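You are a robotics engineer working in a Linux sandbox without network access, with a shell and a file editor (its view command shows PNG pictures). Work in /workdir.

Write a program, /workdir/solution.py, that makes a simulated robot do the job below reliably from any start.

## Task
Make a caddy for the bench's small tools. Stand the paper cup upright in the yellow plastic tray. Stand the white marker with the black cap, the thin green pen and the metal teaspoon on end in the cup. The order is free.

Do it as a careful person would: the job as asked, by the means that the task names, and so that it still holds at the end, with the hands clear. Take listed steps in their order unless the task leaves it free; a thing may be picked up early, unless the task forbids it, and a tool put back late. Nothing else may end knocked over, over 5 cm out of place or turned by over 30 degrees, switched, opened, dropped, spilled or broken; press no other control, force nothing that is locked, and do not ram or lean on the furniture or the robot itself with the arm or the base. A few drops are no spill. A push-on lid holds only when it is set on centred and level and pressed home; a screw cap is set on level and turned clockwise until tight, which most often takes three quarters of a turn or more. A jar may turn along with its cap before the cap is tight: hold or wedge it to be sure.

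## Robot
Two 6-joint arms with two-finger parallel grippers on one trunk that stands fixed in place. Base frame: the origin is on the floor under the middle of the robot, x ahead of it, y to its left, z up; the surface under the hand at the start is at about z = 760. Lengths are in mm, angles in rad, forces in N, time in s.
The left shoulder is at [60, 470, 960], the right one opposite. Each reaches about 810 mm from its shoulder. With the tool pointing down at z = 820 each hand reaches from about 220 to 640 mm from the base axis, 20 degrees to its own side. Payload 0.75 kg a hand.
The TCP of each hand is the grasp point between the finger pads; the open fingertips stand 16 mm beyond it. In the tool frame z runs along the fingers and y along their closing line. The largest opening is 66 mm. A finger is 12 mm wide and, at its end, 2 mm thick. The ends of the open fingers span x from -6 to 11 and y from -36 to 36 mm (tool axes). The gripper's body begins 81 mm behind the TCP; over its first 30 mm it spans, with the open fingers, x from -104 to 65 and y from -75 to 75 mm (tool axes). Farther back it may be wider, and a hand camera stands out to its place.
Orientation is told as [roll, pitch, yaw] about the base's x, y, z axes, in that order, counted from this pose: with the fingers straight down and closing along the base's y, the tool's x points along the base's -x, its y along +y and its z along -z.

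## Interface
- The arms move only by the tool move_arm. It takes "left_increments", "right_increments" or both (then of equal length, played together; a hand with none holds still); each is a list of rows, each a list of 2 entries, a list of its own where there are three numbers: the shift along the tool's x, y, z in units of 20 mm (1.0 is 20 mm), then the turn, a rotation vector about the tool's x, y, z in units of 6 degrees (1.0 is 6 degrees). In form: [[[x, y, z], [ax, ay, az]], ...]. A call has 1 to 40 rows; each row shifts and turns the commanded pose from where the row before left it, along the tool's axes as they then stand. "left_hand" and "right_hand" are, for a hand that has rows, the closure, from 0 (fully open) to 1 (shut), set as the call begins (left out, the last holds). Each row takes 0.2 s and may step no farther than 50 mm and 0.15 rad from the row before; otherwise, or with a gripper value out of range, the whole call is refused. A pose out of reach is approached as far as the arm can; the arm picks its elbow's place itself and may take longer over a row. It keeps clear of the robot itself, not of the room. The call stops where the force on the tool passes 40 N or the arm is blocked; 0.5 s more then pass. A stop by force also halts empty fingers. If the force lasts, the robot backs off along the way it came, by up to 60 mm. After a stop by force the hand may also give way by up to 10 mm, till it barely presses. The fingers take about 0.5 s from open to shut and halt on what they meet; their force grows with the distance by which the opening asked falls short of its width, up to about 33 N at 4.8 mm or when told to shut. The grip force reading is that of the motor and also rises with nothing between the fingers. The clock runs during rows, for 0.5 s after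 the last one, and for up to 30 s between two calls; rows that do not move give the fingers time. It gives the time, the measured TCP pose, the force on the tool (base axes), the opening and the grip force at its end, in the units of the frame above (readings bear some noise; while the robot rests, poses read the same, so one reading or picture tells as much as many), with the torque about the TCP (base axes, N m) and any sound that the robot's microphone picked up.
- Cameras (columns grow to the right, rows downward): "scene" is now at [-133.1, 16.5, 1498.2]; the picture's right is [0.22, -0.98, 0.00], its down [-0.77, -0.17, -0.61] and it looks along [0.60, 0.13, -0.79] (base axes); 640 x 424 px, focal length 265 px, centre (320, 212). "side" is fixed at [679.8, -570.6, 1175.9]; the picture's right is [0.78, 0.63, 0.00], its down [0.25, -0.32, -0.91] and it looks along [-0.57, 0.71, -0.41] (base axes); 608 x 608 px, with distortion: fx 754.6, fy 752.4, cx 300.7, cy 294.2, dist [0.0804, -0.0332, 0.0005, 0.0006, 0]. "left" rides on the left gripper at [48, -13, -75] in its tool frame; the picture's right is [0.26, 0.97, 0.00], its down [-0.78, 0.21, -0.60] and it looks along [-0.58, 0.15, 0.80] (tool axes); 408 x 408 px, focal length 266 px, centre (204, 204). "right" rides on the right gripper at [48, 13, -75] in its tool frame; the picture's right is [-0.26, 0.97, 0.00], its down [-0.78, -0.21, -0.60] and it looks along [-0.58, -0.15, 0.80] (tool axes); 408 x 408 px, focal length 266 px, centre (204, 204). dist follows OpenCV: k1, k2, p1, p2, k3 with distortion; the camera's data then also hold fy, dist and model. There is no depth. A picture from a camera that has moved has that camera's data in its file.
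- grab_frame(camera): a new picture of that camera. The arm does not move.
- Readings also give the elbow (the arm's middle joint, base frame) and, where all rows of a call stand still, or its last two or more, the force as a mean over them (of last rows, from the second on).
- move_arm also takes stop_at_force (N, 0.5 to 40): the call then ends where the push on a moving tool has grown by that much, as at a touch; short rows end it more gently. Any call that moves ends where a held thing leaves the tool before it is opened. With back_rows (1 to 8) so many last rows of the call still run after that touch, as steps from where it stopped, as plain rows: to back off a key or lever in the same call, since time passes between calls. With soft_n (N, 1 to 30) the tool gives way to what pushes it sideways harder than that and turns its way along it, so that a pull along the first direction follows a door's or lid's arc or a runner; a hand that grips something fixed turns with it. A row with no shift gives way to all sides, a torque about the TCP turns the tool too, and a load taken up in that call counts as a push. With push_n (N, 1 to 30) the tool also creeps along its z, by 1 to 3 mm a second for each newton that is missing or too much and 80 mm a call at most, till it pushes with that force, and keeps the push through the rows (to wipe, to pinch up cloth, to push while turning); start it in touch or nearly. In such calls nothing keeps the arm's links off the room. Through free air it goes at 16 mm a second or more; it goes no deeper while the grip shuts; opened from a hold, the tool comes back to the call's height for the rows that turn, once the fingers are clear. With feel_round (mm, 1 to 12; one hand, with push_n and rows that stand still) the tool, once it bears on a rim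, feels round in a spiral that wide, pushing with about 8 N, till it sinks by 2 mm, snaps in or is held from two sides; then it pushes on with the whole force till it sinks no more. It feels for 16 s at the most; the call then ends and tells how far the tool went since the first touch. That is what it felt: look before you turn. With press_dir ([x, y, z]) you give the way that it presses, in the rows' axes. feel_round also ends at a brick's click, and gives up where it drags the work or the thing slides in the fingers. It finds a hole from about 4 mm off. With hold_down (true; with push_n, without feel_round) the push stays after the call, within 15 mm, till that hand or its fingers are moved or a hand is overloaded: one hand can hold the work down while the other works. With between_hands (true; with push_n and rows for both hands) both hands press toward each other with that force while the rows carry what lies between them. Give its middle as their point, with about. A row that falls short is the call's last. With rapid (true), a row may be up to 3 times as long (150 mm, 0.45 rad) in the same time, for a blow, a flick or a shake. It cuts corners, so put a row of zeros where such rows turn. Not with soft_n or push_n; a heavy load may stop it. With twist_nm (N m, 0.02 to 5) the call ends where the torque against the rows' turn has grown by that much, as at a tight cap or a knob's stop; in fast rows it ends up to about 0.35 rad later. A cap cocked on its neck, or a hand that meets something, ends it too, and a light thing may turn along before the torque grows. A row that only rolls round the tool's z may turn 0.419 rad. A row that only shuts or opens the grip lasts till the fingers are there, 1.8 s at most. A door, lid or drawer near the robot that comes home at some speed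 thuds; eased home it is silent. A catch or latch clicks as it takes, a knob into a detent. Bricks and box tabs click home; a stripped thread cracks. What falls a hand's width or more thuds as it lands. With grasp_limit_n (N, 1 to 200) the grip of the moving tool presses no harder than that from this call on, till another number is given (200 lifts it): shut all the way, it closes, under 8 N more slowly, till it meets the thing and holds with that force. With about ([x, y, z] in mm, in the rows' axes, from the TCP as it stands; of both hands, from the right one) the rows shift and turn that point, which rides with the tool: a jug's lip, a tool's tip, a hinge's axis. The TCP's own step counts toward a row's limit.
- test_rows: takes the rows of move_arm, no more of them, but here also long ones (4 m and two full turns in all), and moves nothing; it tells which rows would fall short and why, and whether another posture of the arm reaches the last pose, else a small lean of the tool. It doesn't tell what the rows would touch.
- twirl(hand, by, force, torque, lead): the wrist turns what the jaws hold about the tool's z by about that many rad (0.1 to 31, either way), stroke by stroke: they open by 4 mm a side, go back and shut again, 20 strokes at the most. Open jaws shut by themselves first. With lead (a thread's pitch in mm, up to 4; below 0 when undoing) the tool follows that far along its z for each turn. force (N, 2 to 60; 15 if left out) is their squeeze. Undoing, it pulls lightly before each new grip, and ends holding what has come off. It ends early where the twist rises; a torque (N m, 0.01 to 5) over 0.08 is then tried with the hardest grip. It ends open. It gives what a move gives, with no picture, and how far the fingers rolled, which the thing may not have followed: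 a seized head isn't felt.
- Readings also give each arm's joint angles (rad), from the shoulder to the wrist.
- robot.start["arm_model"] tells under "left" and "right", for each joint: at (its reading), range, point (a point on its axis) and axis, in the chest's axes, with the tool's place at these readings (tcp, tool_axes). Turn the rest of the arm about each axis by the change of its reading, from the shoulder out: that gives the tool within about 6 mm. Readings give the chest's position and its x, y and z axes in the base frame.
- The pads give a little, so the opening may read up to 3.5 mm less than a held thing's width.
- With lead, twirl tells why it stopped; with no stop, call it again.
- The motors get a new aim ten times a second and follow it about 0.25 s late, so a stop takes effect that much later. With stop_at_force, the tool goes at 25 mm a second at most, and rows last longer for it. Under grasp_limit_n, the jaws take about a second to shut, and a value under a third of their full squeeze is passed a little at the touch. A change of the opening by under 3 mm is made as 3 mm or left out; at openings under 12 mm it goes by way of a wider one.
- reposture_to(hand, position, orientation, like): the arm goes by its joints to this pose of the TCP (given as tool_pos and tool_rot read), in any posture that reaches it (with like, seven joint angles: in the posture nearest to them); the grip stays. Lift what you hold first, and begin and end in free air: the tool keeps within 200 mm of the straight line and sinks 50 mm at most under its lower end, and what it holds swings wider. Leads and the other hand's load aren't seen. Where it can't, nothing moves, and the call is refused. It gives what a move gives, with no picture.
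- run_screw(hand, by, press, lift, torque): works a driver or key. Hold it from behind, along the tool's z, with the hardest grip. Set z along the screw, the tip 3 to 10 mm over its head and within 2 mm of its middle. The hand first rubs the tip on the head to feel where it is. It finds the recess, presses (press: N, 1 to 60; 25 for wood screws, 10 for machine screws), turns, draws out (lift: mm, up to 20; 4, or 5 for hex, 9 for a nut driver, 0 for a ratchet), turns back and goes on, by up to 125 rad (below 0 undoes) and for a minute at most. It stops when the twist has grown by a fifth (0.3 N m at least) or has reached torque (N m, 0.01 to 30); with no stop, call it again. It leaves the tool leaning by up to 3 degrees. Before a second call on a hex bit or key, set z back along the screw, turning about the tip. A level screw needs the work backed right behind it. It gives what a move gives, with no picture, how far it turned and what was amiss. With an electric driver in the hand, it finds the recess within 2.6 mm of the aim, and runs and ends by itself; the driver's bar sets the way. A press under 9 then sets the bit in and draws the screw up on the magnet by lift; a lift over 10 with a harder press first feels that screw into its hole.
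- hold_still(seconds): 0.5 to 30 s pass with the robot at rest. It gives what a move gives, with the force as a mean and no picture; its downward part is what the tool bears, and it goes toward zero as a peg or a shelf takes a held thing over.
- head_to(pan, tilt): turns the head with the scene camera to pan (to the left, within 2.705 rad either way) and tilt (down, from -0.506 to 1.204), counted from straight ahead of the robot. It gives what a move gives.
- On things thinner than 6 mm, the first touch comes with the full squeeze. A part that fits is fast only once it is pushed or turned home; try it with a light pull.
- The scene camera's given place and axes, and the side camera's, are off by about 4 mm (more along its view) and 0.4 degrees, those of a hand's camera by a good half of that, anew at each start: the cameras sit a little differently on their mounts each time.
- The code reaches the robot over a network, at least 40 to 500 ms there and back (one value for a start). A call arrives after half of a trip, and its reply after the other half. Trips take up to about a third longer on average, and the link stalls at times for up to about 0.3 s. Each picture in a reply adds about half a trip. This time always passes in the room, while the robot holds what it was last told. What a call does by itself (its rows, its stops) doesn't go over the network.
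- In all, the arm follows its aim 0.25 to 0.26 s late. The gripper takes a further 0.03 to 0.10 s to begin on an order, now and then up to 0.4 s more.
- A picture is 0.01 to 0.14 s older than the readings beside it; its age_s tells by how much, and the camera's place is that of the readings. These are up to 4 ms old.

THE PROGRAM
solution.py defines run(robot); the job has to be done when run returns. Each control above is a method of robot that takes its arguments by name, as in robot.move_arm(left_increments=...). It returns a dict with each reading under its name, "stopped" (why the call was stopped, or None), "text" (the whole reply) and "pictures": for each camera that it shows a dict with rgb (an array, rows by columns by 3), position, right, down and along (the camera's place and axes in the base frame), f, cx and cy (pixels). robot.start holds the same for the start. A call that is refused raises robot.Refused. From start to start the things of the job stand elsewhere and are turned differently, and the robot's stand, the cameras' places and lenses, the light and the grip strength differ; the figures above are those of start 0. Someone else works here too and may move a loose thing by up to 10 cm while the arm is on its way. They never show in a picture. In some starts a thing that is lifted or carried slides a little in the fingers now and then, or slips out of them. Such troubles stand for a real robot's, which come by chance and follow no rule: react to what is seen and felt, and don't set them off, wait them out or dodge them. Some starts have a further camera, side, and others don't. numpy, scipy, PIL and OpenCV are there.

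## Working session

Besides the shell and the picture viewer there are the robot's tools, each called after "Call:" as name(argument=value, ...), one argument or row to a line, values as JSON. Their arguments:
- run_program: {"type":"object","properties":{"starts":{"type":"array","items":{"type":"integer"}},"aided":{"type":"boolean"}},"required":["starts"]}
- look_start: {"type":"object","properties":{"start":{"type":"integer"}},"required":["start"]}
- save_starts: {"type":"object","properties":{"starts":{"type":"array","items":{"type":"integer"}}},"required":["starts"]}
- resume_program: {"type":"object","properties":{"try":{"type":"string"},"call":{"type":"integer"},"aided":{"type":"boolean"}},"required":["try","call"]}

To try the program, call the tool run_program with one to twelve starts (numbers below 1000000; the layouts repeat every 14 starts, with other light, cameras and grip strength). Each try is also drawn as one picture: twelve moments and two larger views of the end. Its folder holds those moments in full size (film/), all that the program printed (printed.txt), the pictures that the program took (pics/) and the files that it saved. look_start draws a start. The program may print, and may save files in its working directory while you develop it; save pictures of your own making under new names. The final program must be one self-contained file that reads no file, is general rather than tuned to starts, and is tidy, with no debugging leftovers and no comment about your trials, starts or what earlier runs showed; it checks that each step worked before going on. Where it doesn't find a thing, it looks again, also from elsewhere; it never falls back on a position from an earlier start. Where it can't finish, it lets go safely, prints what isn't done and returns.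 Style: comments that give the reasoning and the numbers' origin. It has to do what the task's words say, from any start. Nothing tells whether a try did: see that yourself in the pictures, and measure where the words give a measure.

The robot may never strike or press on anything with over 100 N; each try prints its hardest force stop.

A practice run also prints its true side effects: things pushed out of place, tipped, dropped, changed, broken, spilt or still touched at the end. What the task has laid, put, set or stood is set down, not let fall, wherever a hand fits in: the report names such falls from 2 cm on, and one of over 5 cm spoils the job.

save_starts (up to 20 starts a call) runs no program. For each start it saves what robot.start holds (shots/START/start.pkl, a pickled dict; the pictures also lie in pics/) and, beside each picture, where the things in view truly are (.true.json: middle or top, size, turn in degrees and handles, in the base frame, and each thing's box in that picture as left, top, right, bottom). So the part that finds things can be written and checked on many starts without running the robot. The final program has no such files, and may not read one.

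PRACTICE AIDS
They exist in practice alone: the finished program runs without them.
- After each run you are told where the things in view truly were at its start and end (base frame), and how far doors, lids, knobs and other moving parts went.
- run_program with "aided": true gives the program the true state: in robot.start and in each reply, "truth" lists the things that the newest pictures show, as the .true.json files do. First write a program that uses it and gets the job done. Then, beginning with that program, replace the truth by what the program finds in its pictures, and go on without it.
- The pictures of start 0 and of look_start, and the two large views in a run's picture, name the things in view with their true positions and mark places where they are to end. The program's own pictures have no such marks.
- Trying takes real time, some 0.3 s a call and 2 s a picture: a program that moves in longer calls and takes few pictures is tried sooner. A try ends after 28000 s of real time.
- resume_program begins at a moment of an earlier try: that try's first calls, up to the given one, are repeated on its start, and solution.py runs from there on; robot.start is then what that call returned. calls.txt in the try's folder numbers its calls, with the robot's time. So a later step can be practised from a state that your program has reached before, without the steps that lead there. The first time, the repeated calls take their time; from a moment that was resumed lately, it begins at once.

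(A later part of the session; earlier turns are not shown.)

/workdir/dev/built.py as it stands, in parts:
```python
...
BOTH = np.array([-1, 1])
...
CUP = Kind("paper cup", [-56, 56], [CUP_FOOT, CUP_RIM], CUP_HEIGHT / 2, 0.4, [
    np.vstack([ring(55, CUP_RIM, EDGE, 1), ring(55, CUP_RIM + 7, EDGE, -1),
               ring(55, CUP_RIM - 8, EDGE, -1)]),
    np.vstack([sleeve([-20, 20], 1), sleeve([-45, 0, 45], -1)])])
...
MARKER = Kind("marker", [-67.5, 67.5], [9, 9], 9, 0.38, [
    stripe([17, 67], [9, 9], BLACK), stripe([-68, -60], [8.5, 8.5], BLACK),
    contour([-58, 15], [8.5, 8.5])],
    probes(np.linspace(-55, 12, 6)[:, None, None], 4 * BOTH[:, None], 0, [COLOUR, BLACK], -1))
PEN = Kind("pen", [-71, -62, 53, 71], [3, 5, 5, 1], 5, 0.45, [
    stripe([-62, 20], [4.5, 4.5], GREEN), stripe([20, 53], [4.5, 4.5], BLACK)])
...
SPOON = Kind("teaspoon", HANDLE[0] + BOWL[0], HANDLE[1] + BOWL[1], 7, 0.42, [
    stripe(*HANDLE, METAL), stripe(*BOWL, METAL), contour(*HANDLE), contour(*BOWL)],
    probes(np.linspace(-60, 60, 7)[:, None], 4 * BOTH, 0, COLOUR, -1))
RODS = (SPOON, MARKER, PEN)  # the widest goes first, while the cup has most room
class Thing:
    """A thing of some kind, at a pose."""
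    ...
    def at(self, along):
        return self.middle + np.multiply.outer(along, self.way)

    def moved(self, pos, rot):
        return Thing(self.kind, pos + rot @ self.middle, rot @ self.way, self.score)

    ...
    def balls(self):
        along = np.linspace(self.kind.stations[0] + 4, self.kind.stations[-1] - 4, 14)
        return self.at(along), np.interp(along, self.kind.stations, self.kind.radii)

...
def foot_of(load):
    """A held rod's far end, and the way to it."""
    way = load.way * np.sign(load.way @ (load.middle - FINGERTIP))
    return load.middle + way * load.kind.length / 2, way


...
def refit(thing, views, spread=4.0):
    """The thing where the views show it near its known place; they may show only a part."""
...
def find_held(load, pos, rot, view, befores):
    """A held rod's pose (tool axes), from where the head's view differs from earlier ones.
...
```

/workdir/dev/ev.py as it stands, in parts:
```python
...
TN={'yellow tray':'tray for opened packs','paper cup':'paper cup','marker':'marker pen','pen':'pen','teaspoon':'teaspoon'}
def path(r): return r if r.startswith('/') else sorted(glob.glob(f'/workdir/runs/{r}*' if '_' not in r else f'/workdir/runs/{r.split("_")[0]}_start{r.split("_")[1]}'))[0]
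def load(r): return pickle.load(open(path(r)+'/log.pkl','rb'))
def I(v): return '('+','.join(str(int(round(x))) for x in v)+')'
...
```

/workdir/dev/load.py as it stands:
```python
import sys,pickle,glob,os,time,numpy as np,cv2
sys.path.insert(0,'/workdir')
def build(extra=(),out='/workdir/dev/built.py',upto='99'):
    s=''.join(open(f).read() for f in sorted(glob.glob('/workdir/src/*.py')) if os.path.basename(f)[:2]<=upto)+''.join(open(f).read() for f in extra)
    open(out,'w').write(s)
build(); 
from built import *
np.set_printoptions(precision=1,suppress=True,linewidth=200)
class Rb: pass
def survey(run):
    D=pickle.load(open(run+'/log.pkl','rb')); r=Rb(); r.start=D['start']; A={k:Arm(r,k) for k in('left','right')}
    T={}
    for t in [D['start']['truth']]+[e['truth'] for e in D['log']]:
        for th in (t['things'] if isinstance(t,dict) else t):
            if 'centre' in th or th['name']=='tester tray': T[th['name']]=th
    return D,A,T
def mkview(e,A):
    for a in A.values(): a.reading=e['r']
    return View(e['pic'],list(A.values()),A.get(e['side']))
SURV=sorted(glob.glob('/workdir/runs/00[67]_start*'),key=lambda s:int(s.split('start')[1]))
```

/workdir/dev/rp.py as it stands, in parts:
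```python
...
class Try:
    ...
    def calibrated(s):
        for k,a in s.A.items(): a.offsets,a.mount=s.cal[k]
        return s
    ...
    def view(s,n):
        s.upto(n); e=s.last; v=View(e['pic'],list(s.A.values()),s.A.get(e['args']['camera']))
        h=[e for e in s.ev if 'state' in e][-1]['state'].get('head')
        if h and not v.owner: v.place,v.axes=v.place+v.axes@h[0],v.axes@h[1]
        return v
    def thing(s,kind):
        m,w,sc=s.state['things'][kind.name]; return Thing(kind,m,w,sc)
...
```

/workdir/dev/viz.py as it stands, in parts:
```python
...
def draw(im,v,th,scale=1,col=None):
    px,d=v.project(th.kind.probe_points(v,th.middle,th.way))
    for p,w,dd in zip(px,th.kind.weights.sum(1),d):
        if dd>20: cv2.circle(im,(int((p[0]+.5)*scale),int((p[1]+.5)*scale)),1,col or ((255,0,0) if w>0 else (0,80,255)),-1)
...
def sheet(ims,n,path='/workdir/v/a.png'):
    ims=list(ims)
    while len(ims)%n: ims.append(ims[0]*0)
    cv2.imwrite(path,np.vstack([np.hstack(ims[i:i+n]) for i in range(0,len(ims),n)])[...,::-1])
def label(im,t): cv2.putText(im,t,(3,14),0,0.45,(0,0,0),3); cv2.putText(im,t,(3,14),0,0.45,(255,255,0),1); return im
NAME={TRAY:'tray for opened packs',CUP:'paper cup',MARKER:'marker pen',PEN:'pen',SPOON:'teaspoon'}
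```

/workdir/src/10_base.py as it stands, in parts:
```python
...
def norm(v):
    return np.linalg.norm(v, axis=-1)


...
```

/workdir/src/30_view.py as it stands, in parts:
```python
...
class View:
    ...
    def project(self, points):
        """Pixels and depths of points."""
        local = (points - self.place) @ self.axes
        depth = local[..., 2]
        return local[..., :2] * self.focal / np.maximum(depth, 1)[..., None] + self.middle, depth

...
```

View /workdir/runs/014_start11/film.png

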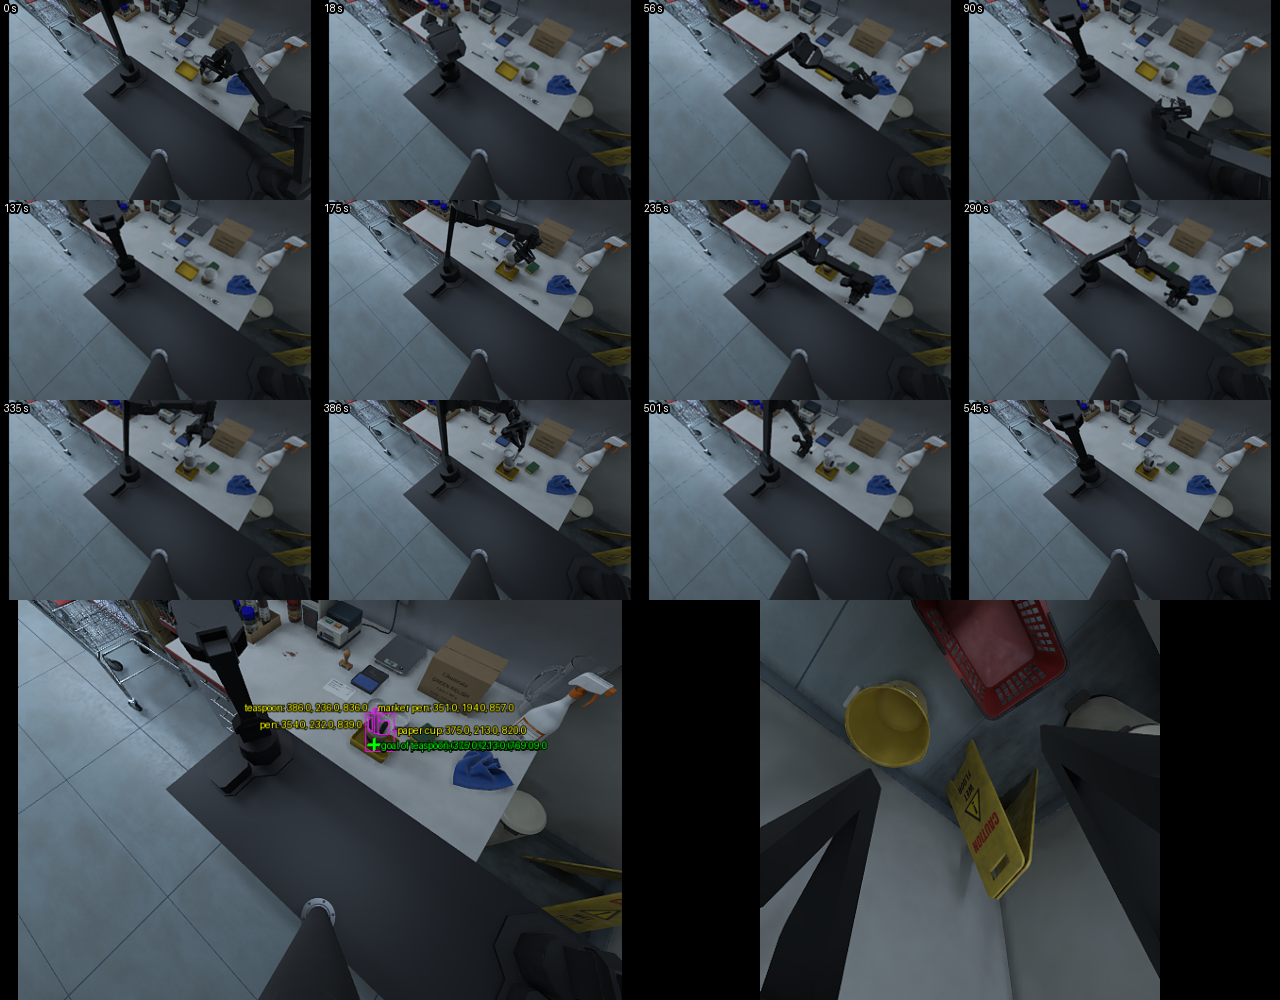

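```bash
cd /workdir/dev; python ev.py 014_11 100 | grep -v 'plan' | cut -c1-200; python inhand.py '014_start11'
```

```text
  << locate teaspoon right teaspo (268,-87,767) e(1,-2,0) t0 s0.69; 
105 l t277 (247,-80,880) op 66.0 F0.0 
  << locate teaspoon left teaspo (267,-89,767) e(0,-4,0) t0 s0.68; 
110 l t287 (257,-44,839) op 35.0 F0.1 
  << confirm teaspoon (266,-88,767) s0.45
126 l t308 (254,-43,778) op 8.0 F20.0 
127 l t310 (255,-44,842) op 8.0 F19.9 teaspo->(266,-87,832) y-80 t17 
129 l t316 (393,252,1054) op 8.0 F20.2 teaspo->(389,253,1000) y-123 t73 
130 l t317 (394,252,1055) op 8.0 F19.8 teaspo->(391,253,1001) y-123 t74 
  << measure_load left (-52,0,12) s0.68
132 l t323 (382,228,896) op 1.8 F20.0 teaspo->(383,237,841) y-130 t93 
133 l t324 (382,227,896) op 13.8 F0.0 teaspo->(384,235,836) y-132 t94 
  << let_go left teaspo (376,229,841) e(-8,-6,5) t71 s0.68; 
137 l t332 (349,172,985) op 66.0 F0.0 
  << inspect_cup left yellow (375,213,778) e(0,0,0) t0 s0.50; paper  (373,212,820) e(-2,-2,0) t90 s0.49; teaspo (393,229,834) e(9,-6,-2) t69 s0.14; 
  >> stand_rod marker
  << locate marker left marker (423,399,769) e(1,4,0) t0 s0.73; 
146 l t354 (421,342,833) op 44.0 F0.0 
  << confirm marker (422,405,769) s0.57
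162 l t374 (420,343,779) op 19.0 F20.0 
163 l t376 (420,343,835) op 19.0 F20.0 marker->(422,394,824) y-95 t0 
165 l t383 (338,182,1046) op 19.0 F20.4 marker->(341,183,1003) y-112 t81 
167 l t385 (338,178,1046) op 19.0 F19.3 marker->(341,179,1003) y-114 t81 
168 l t386 (339,177,1044) op 19.0 F19.4 marker->(343,178,1002) y-115 t81 
  << measure_load left (-45,0,23) s1.15
170 l t392 (345,196,893) op 19.2 F20.1 paper ->(375,213,816) y-15 t0 marker->(351,195,849) y-121 t81 teaspo->(386,236,835) y-136 t97 
171 l t394 (344,198,888) op 31.2 F0.1 paper ->(375,213,820) y-15 t0 marker->(351,194,857) y-130 t82 
  << let_go left marker (352,196,844) e(1,2,-13) t81 s0.73; 
175 l t402 (403,248,974) op 66.0 F0.1 
  << inspect_cup left yellow (373,213,778) e(-2,0,0) t0 s0.53; paper  (373,211,820) e(-2,-2,0) t90 s0.39; marker (355,196,836) e(4,2,-21) t83 s0.73; teaspo (391,228,834) e(5,-8,-1) t68 s0.29; 
  >> stand_rod pen
  << locate pen left pen (359,504,765) e(-2,0,0) t0 s0.97; 
184 l t421 (368,444,832) op 36.0 F0.1 
  << confirm pen (360,504,765) s0.74
199 l t440 (366,444,777) op 11.0 F19.8 pen->(358,504,765) y96 t5 
200 l t442 (367,444,832) op 0.0 F14.5 pen->(364,499,764) y94 t54 ['stopped in row 8 (left hand): the held thing left the tool; the commanded pose is now the measured one']
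   TROUBLE stand_rod pen stopped in row 8 (left hand): the held thing left the tool
201 l t444 (367,444,832) op 36.0 F0.0 
  << let_go left pen (358,502,819) e(-6,3,55) t0 s0.97; 
  >> stand_rod pen
206 l t455 (373,520,953) op 66.0 F0.1 
  >> locate pen left pen (359,498,765) e(-5,-1,1) t0 s0.97;
  << locate pen left pen (360,499,765) e(-4,0,1) t0 s0.96; 
  << locate pen left pen (362,498,765) e(-2,-1,1) t0 s0.99; 
218 l t487 (373,446,835) op 36.0 F0.0 
  << confirm pen (360,500,765) s0.75
229 l t501 (369,446,779) op 11.2 F19.6 pen->(363,499,764) y94 t58 
230 l t504 (370,447,834) op 11.2 F20.7 pen->(364,499,819) y93 t58 
232 l t510 (330,260,1041) op 11.0 F20.4 pen->(337,245,999) y-44 t86 
233 l t511 (332,259,1042) op 11.0 F20.0 pen->(339,244,1000) y-45 t86 
  << measure_load left (-43,0,22) s1.07
235 l t517 (346,241,890) op 11.0 F19.4 pen->(355,226,846) y-45 t86 
236 l t520 (346,241,890) op 23.2 F0.1 pen->(353,228,839) y-45 t85 
  << let_go left pen (356,227,846) e(3,-1,7) t82 s0.99; 
237 l t522 (350,264,909) op 23.2 F0.1 pen->(354,232,839) y-58 t87 
240 l t528 (402,247,971) op 66.0 F0.0 
  << inspect_cup left yellow (373,213,778) e(-2,0,0) t0 s0.54; paper  (375,214,820) e(0,1,0) t90 s0.39; marker (355,196,836) e(4,2,-21) t84 s0.73; teaspo (396,240,838) e(10,4,3) t80 s0.40; pen (355,24
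014_start11 
   paper  z+97 o2 55(0,36,60) 57(0,33,60) 
   teaspo z+1 o8 91(57,3,10) 92(49,-5,64) 
   teaspo z+1 o8 126(-50,1,10) 129(-49,3,6) 132(-49,4,16) 
   marker z+1 o19 162(-49,-1,22) 165(-47,2,18) 
   pen    z+1 o11 199(54,-1,25) 200(35,5,78) 
   pen    z+1 o11 229(-45,0,25) 232(-43,2,26)
```

```bash
cd /workdir/dev; cat inhand.py viz.py; python - <<'E'
import ev
D=ev.load('014_11')
last={}
for e in D['ev']:
    if 'truth' in e: last.update(e['truth'])
print(last['teaspoon']); print(last['marker pen'])
print([e['n'] for e in D['ev'] if e.get('pic') and e['n']>130])
E
```

```text
"""inhand.py GLOB: the held thing's true middle in tool axes, change since closing"""
from rp import *
for r in sorted(glob.glob(f'/workdir/runs/{sys.argv[1]}*')):
    t=Try(r).calibrated(); held=None; truth={}; st=None; out=[]
    for e in t.ev:
        if 'state' in e:
            st=e['state']; w=e['tag'].split()
            if e['type']=='in' and w[0] in('stand_rod','move_cup'): kind={'teaspoon':SPOON,'marker':MARKER,'pen':PEN}.get(w[-1],CUP)
            continue
        truth.update(e['truth']); a=e['args']
        side='left' if 'left_increments' in a else 'right' if 'right_increments' in a else None
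        if not side: continue
        arm=t.A[side]; arm.reading=e['r']; p,R=arm.pose
        if a.get(side+'_hand')==1.0 and st:
            off=st['things'][kind.name][0]-prev[NAME[kind]]['centre']; held=side; out.append(f"\n   {kind.name[:6]:6} z{(p+R@FINGERTIP)[2]-760:+.0f} o{arm.opening:.0f}"); last=None
        elif side+'_hand' in a: held=None
        if held==side and NAME[kind] in e['truth']:
            m=(np.array(truth[NAME[kind]]['centre'])+off-p)@R
            if last is None or norm(m-last)>2.5: out.append(f"{e['n']}{EVM.I(m)}"); last=m
        prev=dict(truth)
    print(r[-11:],*out)
from load import *
def draw(im,v,th,scale=1,col=None):
    px,d=v.project(th.kind.probe_points(v,th.middle,th.way))
    for p,w,dd in zip(px,th.kind.weights.sum(1),d):
        if dd>20: cv2.circle(im,(int((p[0]+.5)*scale),int((p[1]+.5)*scale)),1,col or ((255,0,0) if w>0 else (0,80,255)),-1)
def crop(v,th,size=270,span=110):
    px,d=v.project(th.middle); s=size/2/(span*v.focal/d)
    M=np.array([[s,0,size/2-s*px[0]],[0,s,size/2-s*px[1]]])
    im=np.clip(cv2.warpAffine(v.rgb*np.where(v.free,1,0.6)[...,None].astype(np.float32),M,(size,size),flags=cv2.INTER_CUBIC)*1.3,0,255).astype(np.uint8)
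    P,dd=v.project(th.kind.probe_points(v,th.middle,th.way))
    for p,w in zip(P*s+M[:,2],th.kind.weights.sum(1)):
        if abs(p).max()<2000: cv2.circle(im,(int(p[0]+.5),int(p[1]+.5)),1,(255,0,0) if w>0 else (0,80,255),-1)
    return im
def bestview(V,th):
    return min(V,key=lambda v:norm(v.place-th.middle)+2000*np.isnan(v.read(th.kind.probe_points(v,th.middle,th.way),GREY)).mean())
def sheet(ims,n,path='/workdir/v/a.png'):
    ims=list(ims)
    while len(ims)%n: ims.append(ims[0]*0)
    cv2.imwrite(path,np.vstack([np.hstack(ims[i:i+n]) for i in range(0,len(ims),n)])[...,::-1])
def label(im,t): cv2.putText(im,t,(3,14),0,0.45,(0,0,0),3); cv2.putText(im,t,(3,14),0,0.45,(255,255,0),1); return im
NAME={TRAY:'tray for opened packs',CUP:'paper cup',MARKER:'marker pen',PEN:'pen',SPOON:'teaspoon'}
{'name': 'teaspoon', 'centre': [386.0, 236.0, 836.0], 'size': [140.0, 29.0, 14.0], 'yaw': -139.0, 'tilt': 98, 'foot_top_z': [765.0, 907.0], 'handles': [[390.0, 240.0, 855.0]]}
{'name': 'marker pen', 'centre': [351.0, 194.0, 857.0], 'size': [135.0, 20.0, 18.0], 'yaw': -130.0, 'tilt': 82, 'foot_top_z': [788.0, 925.0]}
[131, 138, 140, 142, 144, 147, 161, 164, 169, 176, 178, 180, 182, 185, 198, 204, 207, 209, 211, 213, 215, 219, 228, 231, 234, 241, 243, 245]
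```

```bash
cd /workdir/dev; cat > cupsheet.py <<'E'
"""cupsheet.py RUN n n n...: crops round the cup, with the fitted rods if -d"""
from rp import *
t=Try(sys.argv[1]).calibrated(); ims=[]
for n in [int(a) for a in sys.argv[2:] if a[0]!='-']:
    v=t.view(n); nxt=[e for e in t.ev[[id(x) for x in t.ev].index(id(t.last)):] if 'state' in e][0]; t.state=nxt['state']
    cup=t.thing(CUP); size=330; px,d=v.project(cup.at(45)); s=size/2/(85*v.focal/d)
    M=np.array([[s,0,size/2-s*px[0]],[0,s,size/2-s*px[1]]])
    im=cv2.warpAffine(v.rgb,M,(size,size),flags=cv2.INTER_CUBIC); im=np.clip(im*230/np.percentile(im,98),0,255).astype(np.uint8)
    if '-d' in sys.argv:
        for k,c in zip(RODS,[(255,0,0),(0,80,255),(255,0,255)]):
            if k.name in t.state['things'] and abs(t.thing(k).way[2])>.6:
                for p in v.project(t.thing(k).balls()[0])[0]*s+M[:,2]: cv2.circle(im,(int(p[0]),int(p[1])),2,c,-1)
    ims.append(label(im,str(n)))
sheet(ims,min(len(ims),3 if len(ims)<10 else 4))
E
python cupsheet.py 014_11 138 140 142 176 178 180 -d
```

```text
(no output)
```

View /workdir/v/a.png

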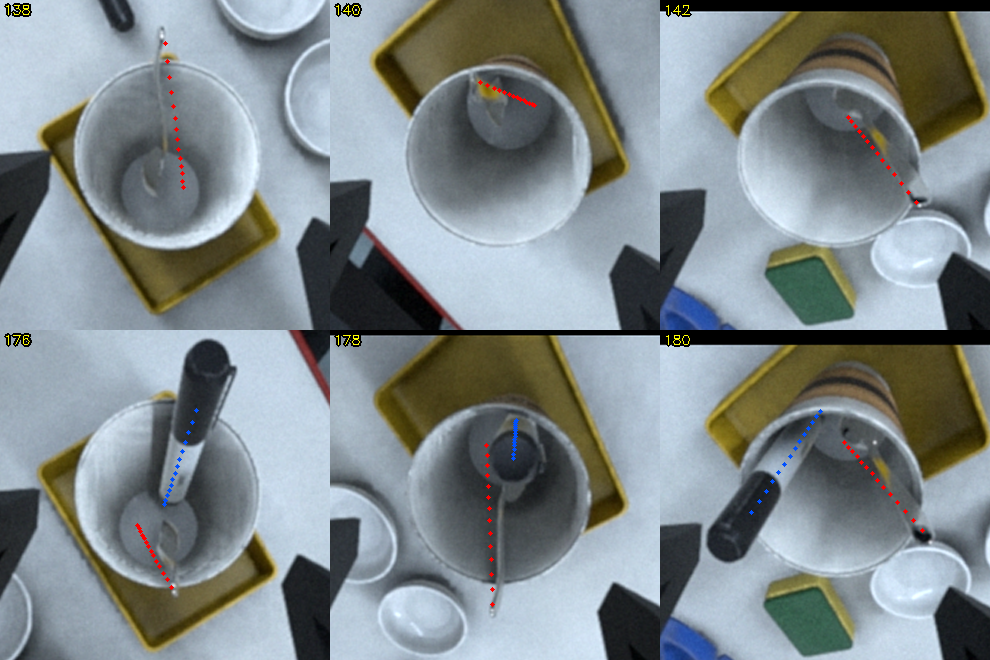

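```bash
cd /workdir/dev; cat > ins.py <<'E'
"""ins.py GLOB: the force at the end of each insertion, and the true pose of the rod against the cup"""
import sys,glob,ev,numpy as np
for d in sorted(glob.glob('/workdir/runs/'+sys.argv[1])):
    D=ev.load(d); T={}; out=[]; pend=None
    for e in D['ev']:
        if 'truth' in e: T.update(e['truth'])
        if e.get('tag','').startswith('stand_rod') and e['type']=='in': k=ev.TN[e['tag'].split()[1]]; meas=0
        if e.get('tag','').startswith('measure_load'): meas=1
        if e['type']=='move_arm': m=e
        if e.get('tag','').startswith('let_go') and e['type']=='in' and locals().get('meas'):
            s=e['tag'].split()[1]; F=m['r'][s+'_contact_force']; c=np.array(T['paper cup']['centre']); r=np.array(T[k]['centre'])
            out.append(f"{k[:3]} F{ev.I(F)} off{np.linalg.norm((r-c)[:2]):.0f} foot{T[k]['foot_top_z'][0]-769:+.0f}"); meas=0
    print(d[-11:],' | '.join(out),' END',*[f"{np.linalg.norm((np.array(T[k]['centre'])-c)[:2]):.0f}/{T[k]['foot_top_z'][0]-769:+.0f}/{T[k]['foot_top_z'][1]-769:.0f}" for k in('teaspoon','marker pen','pen')], [e['ret'] for e in D['ev'] if e.get('tag')=='get_bearings ' and e['type']=='out'])
E
python ins.py '01[234]*'; for r in 013_6 013_8 013_10 014_11 014_12 014_15 014_16; do python ev.py $r -0 999 -p | grep -B3 'TROUBLE confirm' | cut -c1-120 | tr '\n' '|'; echo; done
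```

```text
/012_start3 tea F(-14,-19,5) off26 foot+8 | mar F(3,0,5) off13 foot+1 | pen F(0,1,10) off17 foot-1  END 30/-1/134 18/-2/134 28/-1/140 [[16, 14]]
/012_start7 tea F(-1,1,5) off20 foot+3 | mar F(4,-1,5) off11 foot+4 | pen F(-14,1,7) off25 foot+4  END 22/-5/138 20/+0/134 26/-1/137 [[21, 21]]
/013_start0 tea F(2,3,4) off17 foot+3 | mar F(4,-3,4) off24 foot+3 | pen F(-13,7,5) off21 foot+4  END 18/-5/135 18/+0/135 25/-2/138 [[13, 20]]
013_start10 tea F(4,0,4) off19 foot-1 | mar F(-5,-5,14) off21 foot+11 | pen F(-12,-8,5) off23 foot+6  END 20/-5/136 24/-1/137 30/-2/141 [[12, 4]]
/013_start5 tea F(-15,-18,5) off21 foot+1 | mar F(-12,4,7) off24 foot+5 | pen F(3,-2,11) off19 foot-1  END 21/-3/134 25/-1/136 26/-2/138 [[13, 15]]
/013_start6 tea F(-12,-17,9) off21 foot+1 | mar F(-7,2,5) off24 foot+4 | pen F(0,-2,6) off23 foot+4  END 10/-4/127 27/-1/136 27/-1/140 [[17, 16]]
/013_start8 tea F(-15,4,4) off18 foot+5 | mar F(-12,3,6) off23 foot+4 | pen F(3,0,5) off26 foot+7  END 16/-3/131 20/-1/133 19/-2/132 [[16, 23]]
/013_start9 tea F(0,0,4) off16 foot+15 | mar F(-2,0,14) off21 foot+7 | pen F(-13,1,7) off20 foot+2  END 12/-7/132 27/+2/139 28/-2/139 [[13, 15]]
014_start11 tea F(-7,13,5) off24 foot+2 | mar F(2,-2,11) off30 foot+12 | pen F(-12,3,6) off24 foot+5  END 25/-4/138 31/+19/156 28/-1/141 [[10, 20]]
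014_start12 tea F(4,4,4) off12 foot+2 | mar F(2,-1,6) off15 foot+9 | pen F(-9,8,11) off21 foot+8  END 12/-6/130 16/+2/135 23/-1/141 [[17, 22]]
014_start13 tea F(2,3,4) off23 foot+0 | mar F(4,-1,4) off21 foot+1 | pen F(-7,7,12) off27 foot+8  END 22/-3/136 21/-2/135 15/-2/128 [[13, 18]]
014_start15 tea F(3,-4,4) off13 foot+13 | mar F(2,-1,5) off15 foot+4 | pen F(-10,1,4) off21 foot+7  END 9/-4/126 22/-1/134 16/-4/129 [[11, 21]]
014_start16 tea F(4,4,4) off17 foot+0 | mar F(1,-3,5) off19 foot+5 | pen F(-15,9,7) off28 foot+12  END 19/-4/134 11/-3/130 30/-1/141 [[13, 11]]
/014_start4 tea F(-7,-5,8) off14 foot-3 | mar F(-13,10,4) off21 foot+5 | pen F(5,0,5) off22 foot+1  END 9/-6/129 25/-1/137 26/-2/140 [[13, 20]]
  << plan teaspoon cost 20.5 right op 35.0|76 r t205 (250,-79,834) op 34.9 F0.1 |77 PIC right|   TROUBLE confirm teaspoon the teaspoon has been moved|
72 l t208 (260,52,834) op 66.0 F0.1 teaspo->(312,21,767) y9 t14 |73 l t212 (260,52,834) op 35.9 F0.0 teaspo->(318,-34,767) y11 t18 |74 PIC left|   TROUBLE confirm teaspoon the teaspoon has been moved|
146 l t322 (496,722,830) op 65.9 F0.0 marker->(533,678,770) y-123 t46 |147 l t323 (496,721,829) op 43.9 F0.0 marker->(534,677,770) y-123 t54 |148 PIC left|   TROUBLE confirm marker the marker has been moved|
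71 l t202 (276,21,831) op 66.0 F0.1 teaspo->(262,-94,767) y-84 t18 |72 l t204 (275,22,831) op 36.0 F0.1 |73 PIC left|   TROUBLE confirm teaspoon the teaspoon has been moved|
68 r t156 (375,-227,829) op 66.0 F0.0 teaspo->(327,-195,767) y152 t13 |69 r t159 (375,-227,829) op 35.0 F0.0 teaspo->(341,-141,767) y159 t0 |70 PIC right|   TROUBLE confirm teaspoon the teaspoon has been moved|
77 r t200 (302,-78,831) op 66.0 F0.1 teaspo->(324,54,767) y106 t18 |78 r t202 (302,-78,830) op 35.0 F0.0 teaspo->(331,68,767) y103 t18 |79 PIC right|   TROUBLE confirm teaspoon the teaspoon has been moved|--|  << plan teaspoon cost 16.7 right op 35.0|89 r t224 (340,14,827) op 35.0 F0.0 |90 PIC right|   TROUBLE confirm teaspoon the teaspoon has been moved|
45 r t132 (493,-175,913) op 66.1 F0.0 paper ->(503,-130,816) y-154 t0 |46 r t133 (493,-175,912) op 36.1 F0.0 |47 PIC right|   TROUBLE confirm paper cup the paper cup has been moved|
```

```bash
cd /workdir/dev; cat > ins2.py <<'E'
"""ins2.py GLOB: at release, the rod's distance from the cup's axis at the rim: as believed and true"""
import sys,glob,ev,numpy as np
for d in sorted(glob.glob('/workdir/runs/'+sys.argv[1])):
    D=ev.load(d); T={}; out=[]; meas=0
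    for e in D['ev']:
        if 'truth' in e: T.update(e['truth'])
        if e.get('tag','').startswith('stand_rod') and e['type']=='in': nm=e['tag'].split()[1]; k=ev.TN[nm]; meas=0
        if e.get('tag','').startswith('measure_load'): meas=1
        if e['type']=='move_arm': m=e
        if e.get('tag','').startswith('let_go') and meas:
            if e['type']=='in': s=e['tag'].split()[1]; F=m['r'][s+'_contact_force']; c=np.array(T['paper cup']['centre']); r=np.array(T[k]['centre'])
            else:
                S=e['state']['things']; mid,w,_=S[nm]; ce=S['paper cup'][0]; w=w*np.sign(w[2])
                rim=lambda p,c:(p+w*(876-p[2])/w[2]-c)[:2]; foot=(mid-w*69-ce)[:2]; b=rim(mid,ce); u=b/np.linalg.norm(b)
                out.append(f"{k[:3]} F{F[2]:3.0f} rim {np.linalg.norm(b):.0f} foot {foot@u:3.0f} err{ev.I(r-c-(mid-ce))} rad{(r-c-(mid-ce))[:2]@u:+.0f}".ljust(45)); meas=0
    print(d[-11:],'|'.join(out))
E
python ins2.py '01[234]*'; python - <<'E'
import sys; sys.path.insert(0,'/workdir/dev')
from rp import *
ims=[]
for r,n in(('013_6',77),('014_15',90),('013_6',87),('013_0',77)):
    t=Try(r).calibrated(); n=min(t.pics,key=lambda p:abs(p-n)); v=t.view(n); im=np.clip(v.rgb*np.where(v.free,1,0.6)[...,None]*1.3,0,255).astype(np.uint8); draw(im,v,t.thing(SPOON)); ims.append(label(im,f'{r} {n} {refit(t.thing(SPOON),[v]).score:.2f}'))
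sheet(ims,4)
E
```

```text
/012_start3 tea F  5 rim 28 foot   1 err(-7,-5,3) rad+7  |mar F  5 rim 22 foot   4 err(3,4,0) rad-4    |pen F 10 rim 20 foot  10 err(-2,1,-13) rad-1 
/012_start7 tea F  5 rim 30 foot  -2 err(1,1,1) rad+1    |mar F  5 rim 17 foot   3 err(-2,2,2) rad-2   |pen F  7 rim 28 foot  15 err(-1,0,0) rad+1   
/013_start0 tea F  4 rim 29 foot  -1 err(2,-1,1) rad-2   |mar F  4 rim 26 foot  17 err(1,-1,-2) rad+1  |pen F  5 rim 28 foot  11 err(1,-2,-2) rad-2  
013_start10 tea F  4 rim 25 foot  -3 err(4,4,-1) rad+4   |mar F 14 rim 26 foot   8 err(-1,0,-3) rad-0  |pen F  5 rim 26 foot  14 err(1,-3,-2) rad+0  
/013_start5 tea F  5 rim 31 foot   1 err(-1,1,0) rad+1   |mar F  7 rim 31 foot  17 err(1,2,3) rad-2    |pen F 11 rim 25 foot  12 err(-2,3,-14) rad-3 
/013_start6 tea F  9 rim 31 foot  -4 err(-3,-3,2) rad+1  |mar F  5 rim 29 foot  19 err(1,0,1) rad-1    |pen F  6 rim 30 foot  14 err(-2,-2,0) rad-2  
/013_start8 tea F  4 rim 27 foot  -9 err(0,-4,4) rad+4   |mar F  6 rim 26 foot  17 err(-3,-2,19) rad+1 |pen F  5 rim 31 foot  16 err(-2,1,1) rad-1   
/013_start9 tea F  4 rim 29 foot  -1 err(-2,-2,10) rad-3 |mar F 14 rim 23 foot  10 err(0,-2,-2) rad+2  |pen F  7 rim 24 foot   8 err(-1,0,-1) rad+1  
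014_start11 tea F  5 rim 27 foot  -6 err(8,7,0) rad+9    |mar F 11 rim 31 foot  17 err(-3,-2,9) rad+3  |pen F  6 rim 28 foot  14 err(-3,-4,0) rad-0  
014_start12 tea F  4 rim 27 foot  -6 err(1,-3,2) rad-3   |mar F  6 rim 16 foot   9 err(-1,-2,3) rad+1  |pen F 11 rim 25 foot  12 err(1,1,-1) rad-0   
014_start13 tea F  4 rim 28 foot  -3 err(-3,5,-1) rad+6  |mar F  4 rim 27 foot  12 err(-1,2,1) rad-1   |pen F 12 rim 25 foot  15 err(-4,-3,-3) rad+5 
014_start15 tea F  4 rim 30 foot  -2 err(-4,-4,9) rad-6  |mar F  5 rim 19 foot   6 err(0,0,2) rad-0    |pen F  4 rim 24 foot  11 err(-1,1,1) rad+0   
014_start16 tea F  4 rim 27 foot  -3 err(0,0,-3) rad-0   |mar F  5 rim 24 foot  11 err(-1,0,2) rad-0   |pen F  7 rim 31 foot  16 err(-2,1,2) rad+1   
/014_start4 tea F  8 rim 28 foot  -3 err(-1,-5,-10) rad-5|mar F  4 rim 24 foot  12 err(0,0,1) rad+0    |pen F  5 rim 28 foot  14 err(-2,0,0) rad-1   
```

View /workdir/v/a.png

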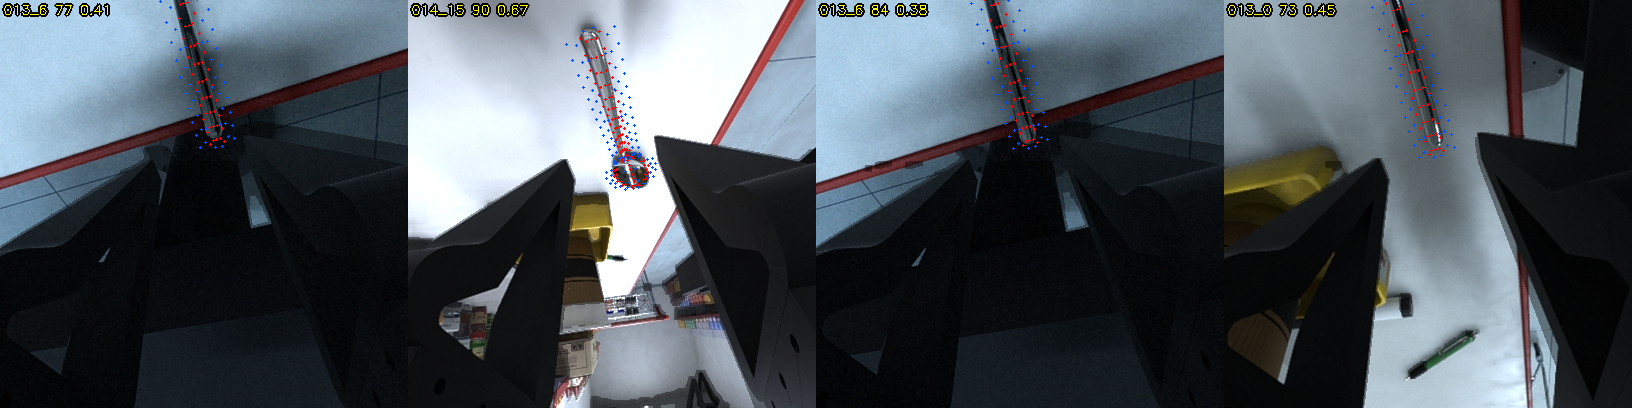

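```bash
cd /workdir/dev; cat > t_held.py <<'E'
"""t_held.py GLOB [-a]: find_held against the truth (middle, tool axes); -a draws crops"""
from rp import *
ims=[]
for r in sorted(glob.glob(f'/workdir/runs/{sys.argv[1]}*')):
    t=Try(r).calibrated(); bare=[n for n in t.pics if 1][0]; out=[]; lastscene=None; T={}
    bare=t.view(bare); calls=[]
    for i,e in enumerate(t.ev):
        if 'truth' in e: T.update(e['truth'])
        if e.get('tag','').startswith('stand_rod') and e['type']=='in': kind={'teaspoon':SPOON,'marker':MARKER,'pen':PEN}[e['tag'].split()[1]]; first=None; before=None
        if e.get('tag','').startswith('touch_bench') and e['type']=='in': off=e['state']['things'][kind.name][0]-T[NAME[kind]]['centre']
        if e.get('tag','').startswith('touch_bench') and e['type']=='out': before=[x['n'] for x in t.ev[i:] if x.get('pic') and x['args']['camera']=='scene'][0]
        if e.get('tag','').startswith('measure_load') and e['type']=='in':
            first=first or e['state']['load']; n=t.ev[i+1]['n']; calls.append((kind,e['tag'].split()[1],first,before,n,off))
    for kind,side,first,b,n,off in calls:
        B=t.view(b); v=t.view(n); p,R=t.A[side].pose; load=Thing(kind,first[1],first[2])
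        cupoff=t.thing(CUP).middle-t.truth['paper cup']['centre']
        tr=(np.array(t.truth[NAME[kind]]['centre'])+cupoff-p)@R
        f=find_held(load,p,R,v,[B,bare]); way=foot_of(load)[1]; side_=np.cross(way,[0,1,0])
        d=lambda m:f"{(m-load.middle)@way:+3.0f},{(m-load.middle)@side_:+3.0f}"
        out.append(f"{kind.name[:3]}{n} true {d(tr)} got {d(f.middle)} s{f.score:.2f}")
        if '-a' in sys.argv or abs((f.middle-tr)@way)>7 or abs((f.middle-tr)@side_)>6:
            th=f.moved(p,R); size=260; px,dd=v.project(th.middle); s=size/2/(100*v.focal/dd); M=np.array([[s,0,size/2-s*px[0]],[0,s,size/2-s*px[1]]])
            im=np.clip(cv2.warpAffine(v.rgb,M,(size,size),flags=cv2.INTER_CUBIC)*1.3,0,255).astype(np.uint8)
            for q,c in((th,(255,0,0)),(load.moved(p,R),(0,255,255))):
                for x in v.project(q.at(BOTH*kind.length/2))[0]*s+M[:,2]: cv2.circle(im,(int(x[0]),int(x[1])),2,c,-1)
            ims.append(label(im,f'{r[-11:]} {n}'))
    print(r[-11:],' | '.join(out))
if ims: sheet(ims[:24],6)
E
python t_held.py '01[234]'
```

```text
/012_start3 tea90 true  -4, +3 got  +8, +2 s1.08 | mar128 true  +1, -3 got  +7, +2 s1.08 | pen207 true  +0, +1 got -12, +1 s1.07 | pen210 true  +0, +2 got -12, +3 s1.12
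/012_start7 tea85 true  -1, +1 got  +1, +1 s0.78 | mar118 true  -2, -1 got  +0, +2 s1.27 | pen147 true  -3, -0 got  -3, -2 s1.15
/013_start0 tea93 true  -0, -2 got  -2, -1 s1.02 | mar135 true  +2, -2 got  -1, -5 s1.16 | pen168 true  +2, +3 got  -4, -1 s1.03
013_start10 tea132 true  -0, +4 got  +8, +2 s0.53 | mar173 true  +4, -1 got +11, +2 s1.17 | pen208 true  -0, +2 got  -5, +2 s1.18
/013_start5 tea92 true  -1, +1 got  -1, +3 s0.82 | mar159 true  -0, -2 got  +6, +1 s1.11 | pen191 true  +3, -1 got -12, -2 s1.20 | pen193 true  +3, -1 got  -2, -1 s1.18
/013_start6 tea98 true  -3, -4 got +10, +1 s0.87 | mar137 true  -1, +1 got  -6, -1 s1.07 | pen168 true  -0, +1 got  -1, +1 s1.22
/013_start8 tea99 true  -4, +2 got  +7, -1 s1.09 | mar133 true  -1, -3 got -15, -0 s0.89 | mar135 true  -1, -2 got +13, -2 s1.14 | mar138 true  -2, -2 got +17, -5 s1.19 | pen204 true  -1, +1 got  -9, -2 s1.18
/013_start9 tea86 true  -4, -2 got  +4, +6 s0.66 | tea88 true  -4, -2 got  +0, +8 s0.79 | mar123 true  +1, -0 got  +3, +1 s1.16 | pen183 true  +0, +0 got  +0, -1 s1.11
014_start11 tea131 true  -3, -0 got  +2, -3 s0.68 | mar169 true  -4, -2 got  -4, -2 s1.15 | pen234 true  -0, -4 got  -4, +3 s1.07
014_start12 tea98 true  -1, -6 got +11, -2 s0.77 | mar138 true  -4, -0 got  +1, +2 s0.89 | pen170 true  +1, -1 got  -4, +1 s1.16
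014_start13 tea90 true  +0, -3 got  +7, -0 s1.01 | mar134 true  -1, -1 got  +5, +1 s1.10 | pen167 true  +0, +3 got  +4, +2 s1.12
014_start15 tea121 true  -1, -0 got  +4, +8 s0.70 | tea123 true  -0, +0 got  +7, +4 s0.88 | mar154 true  -2, -1 got  -8, -2 s1.21 | pen187 true  -1, -1 got  -9, +3 s1.18
014_start16 tea99 true  +2, +1 got  +6, -0 s1.03 | mar139 true  -1, -1 got  +8, +2 s1.21 | pen170 true  -2, -1 got  -2, +0 s1.18
/014_start4 tea86 true  -2, -1 got -15, -1 s0.92 | tea89 true  -2, -1 got -16, -1 s0.95 | mar131 true  -1, -0 got  +8, +4 s0.80 | pen162 true  +1, +1 got  +0, -0 s1.24
```

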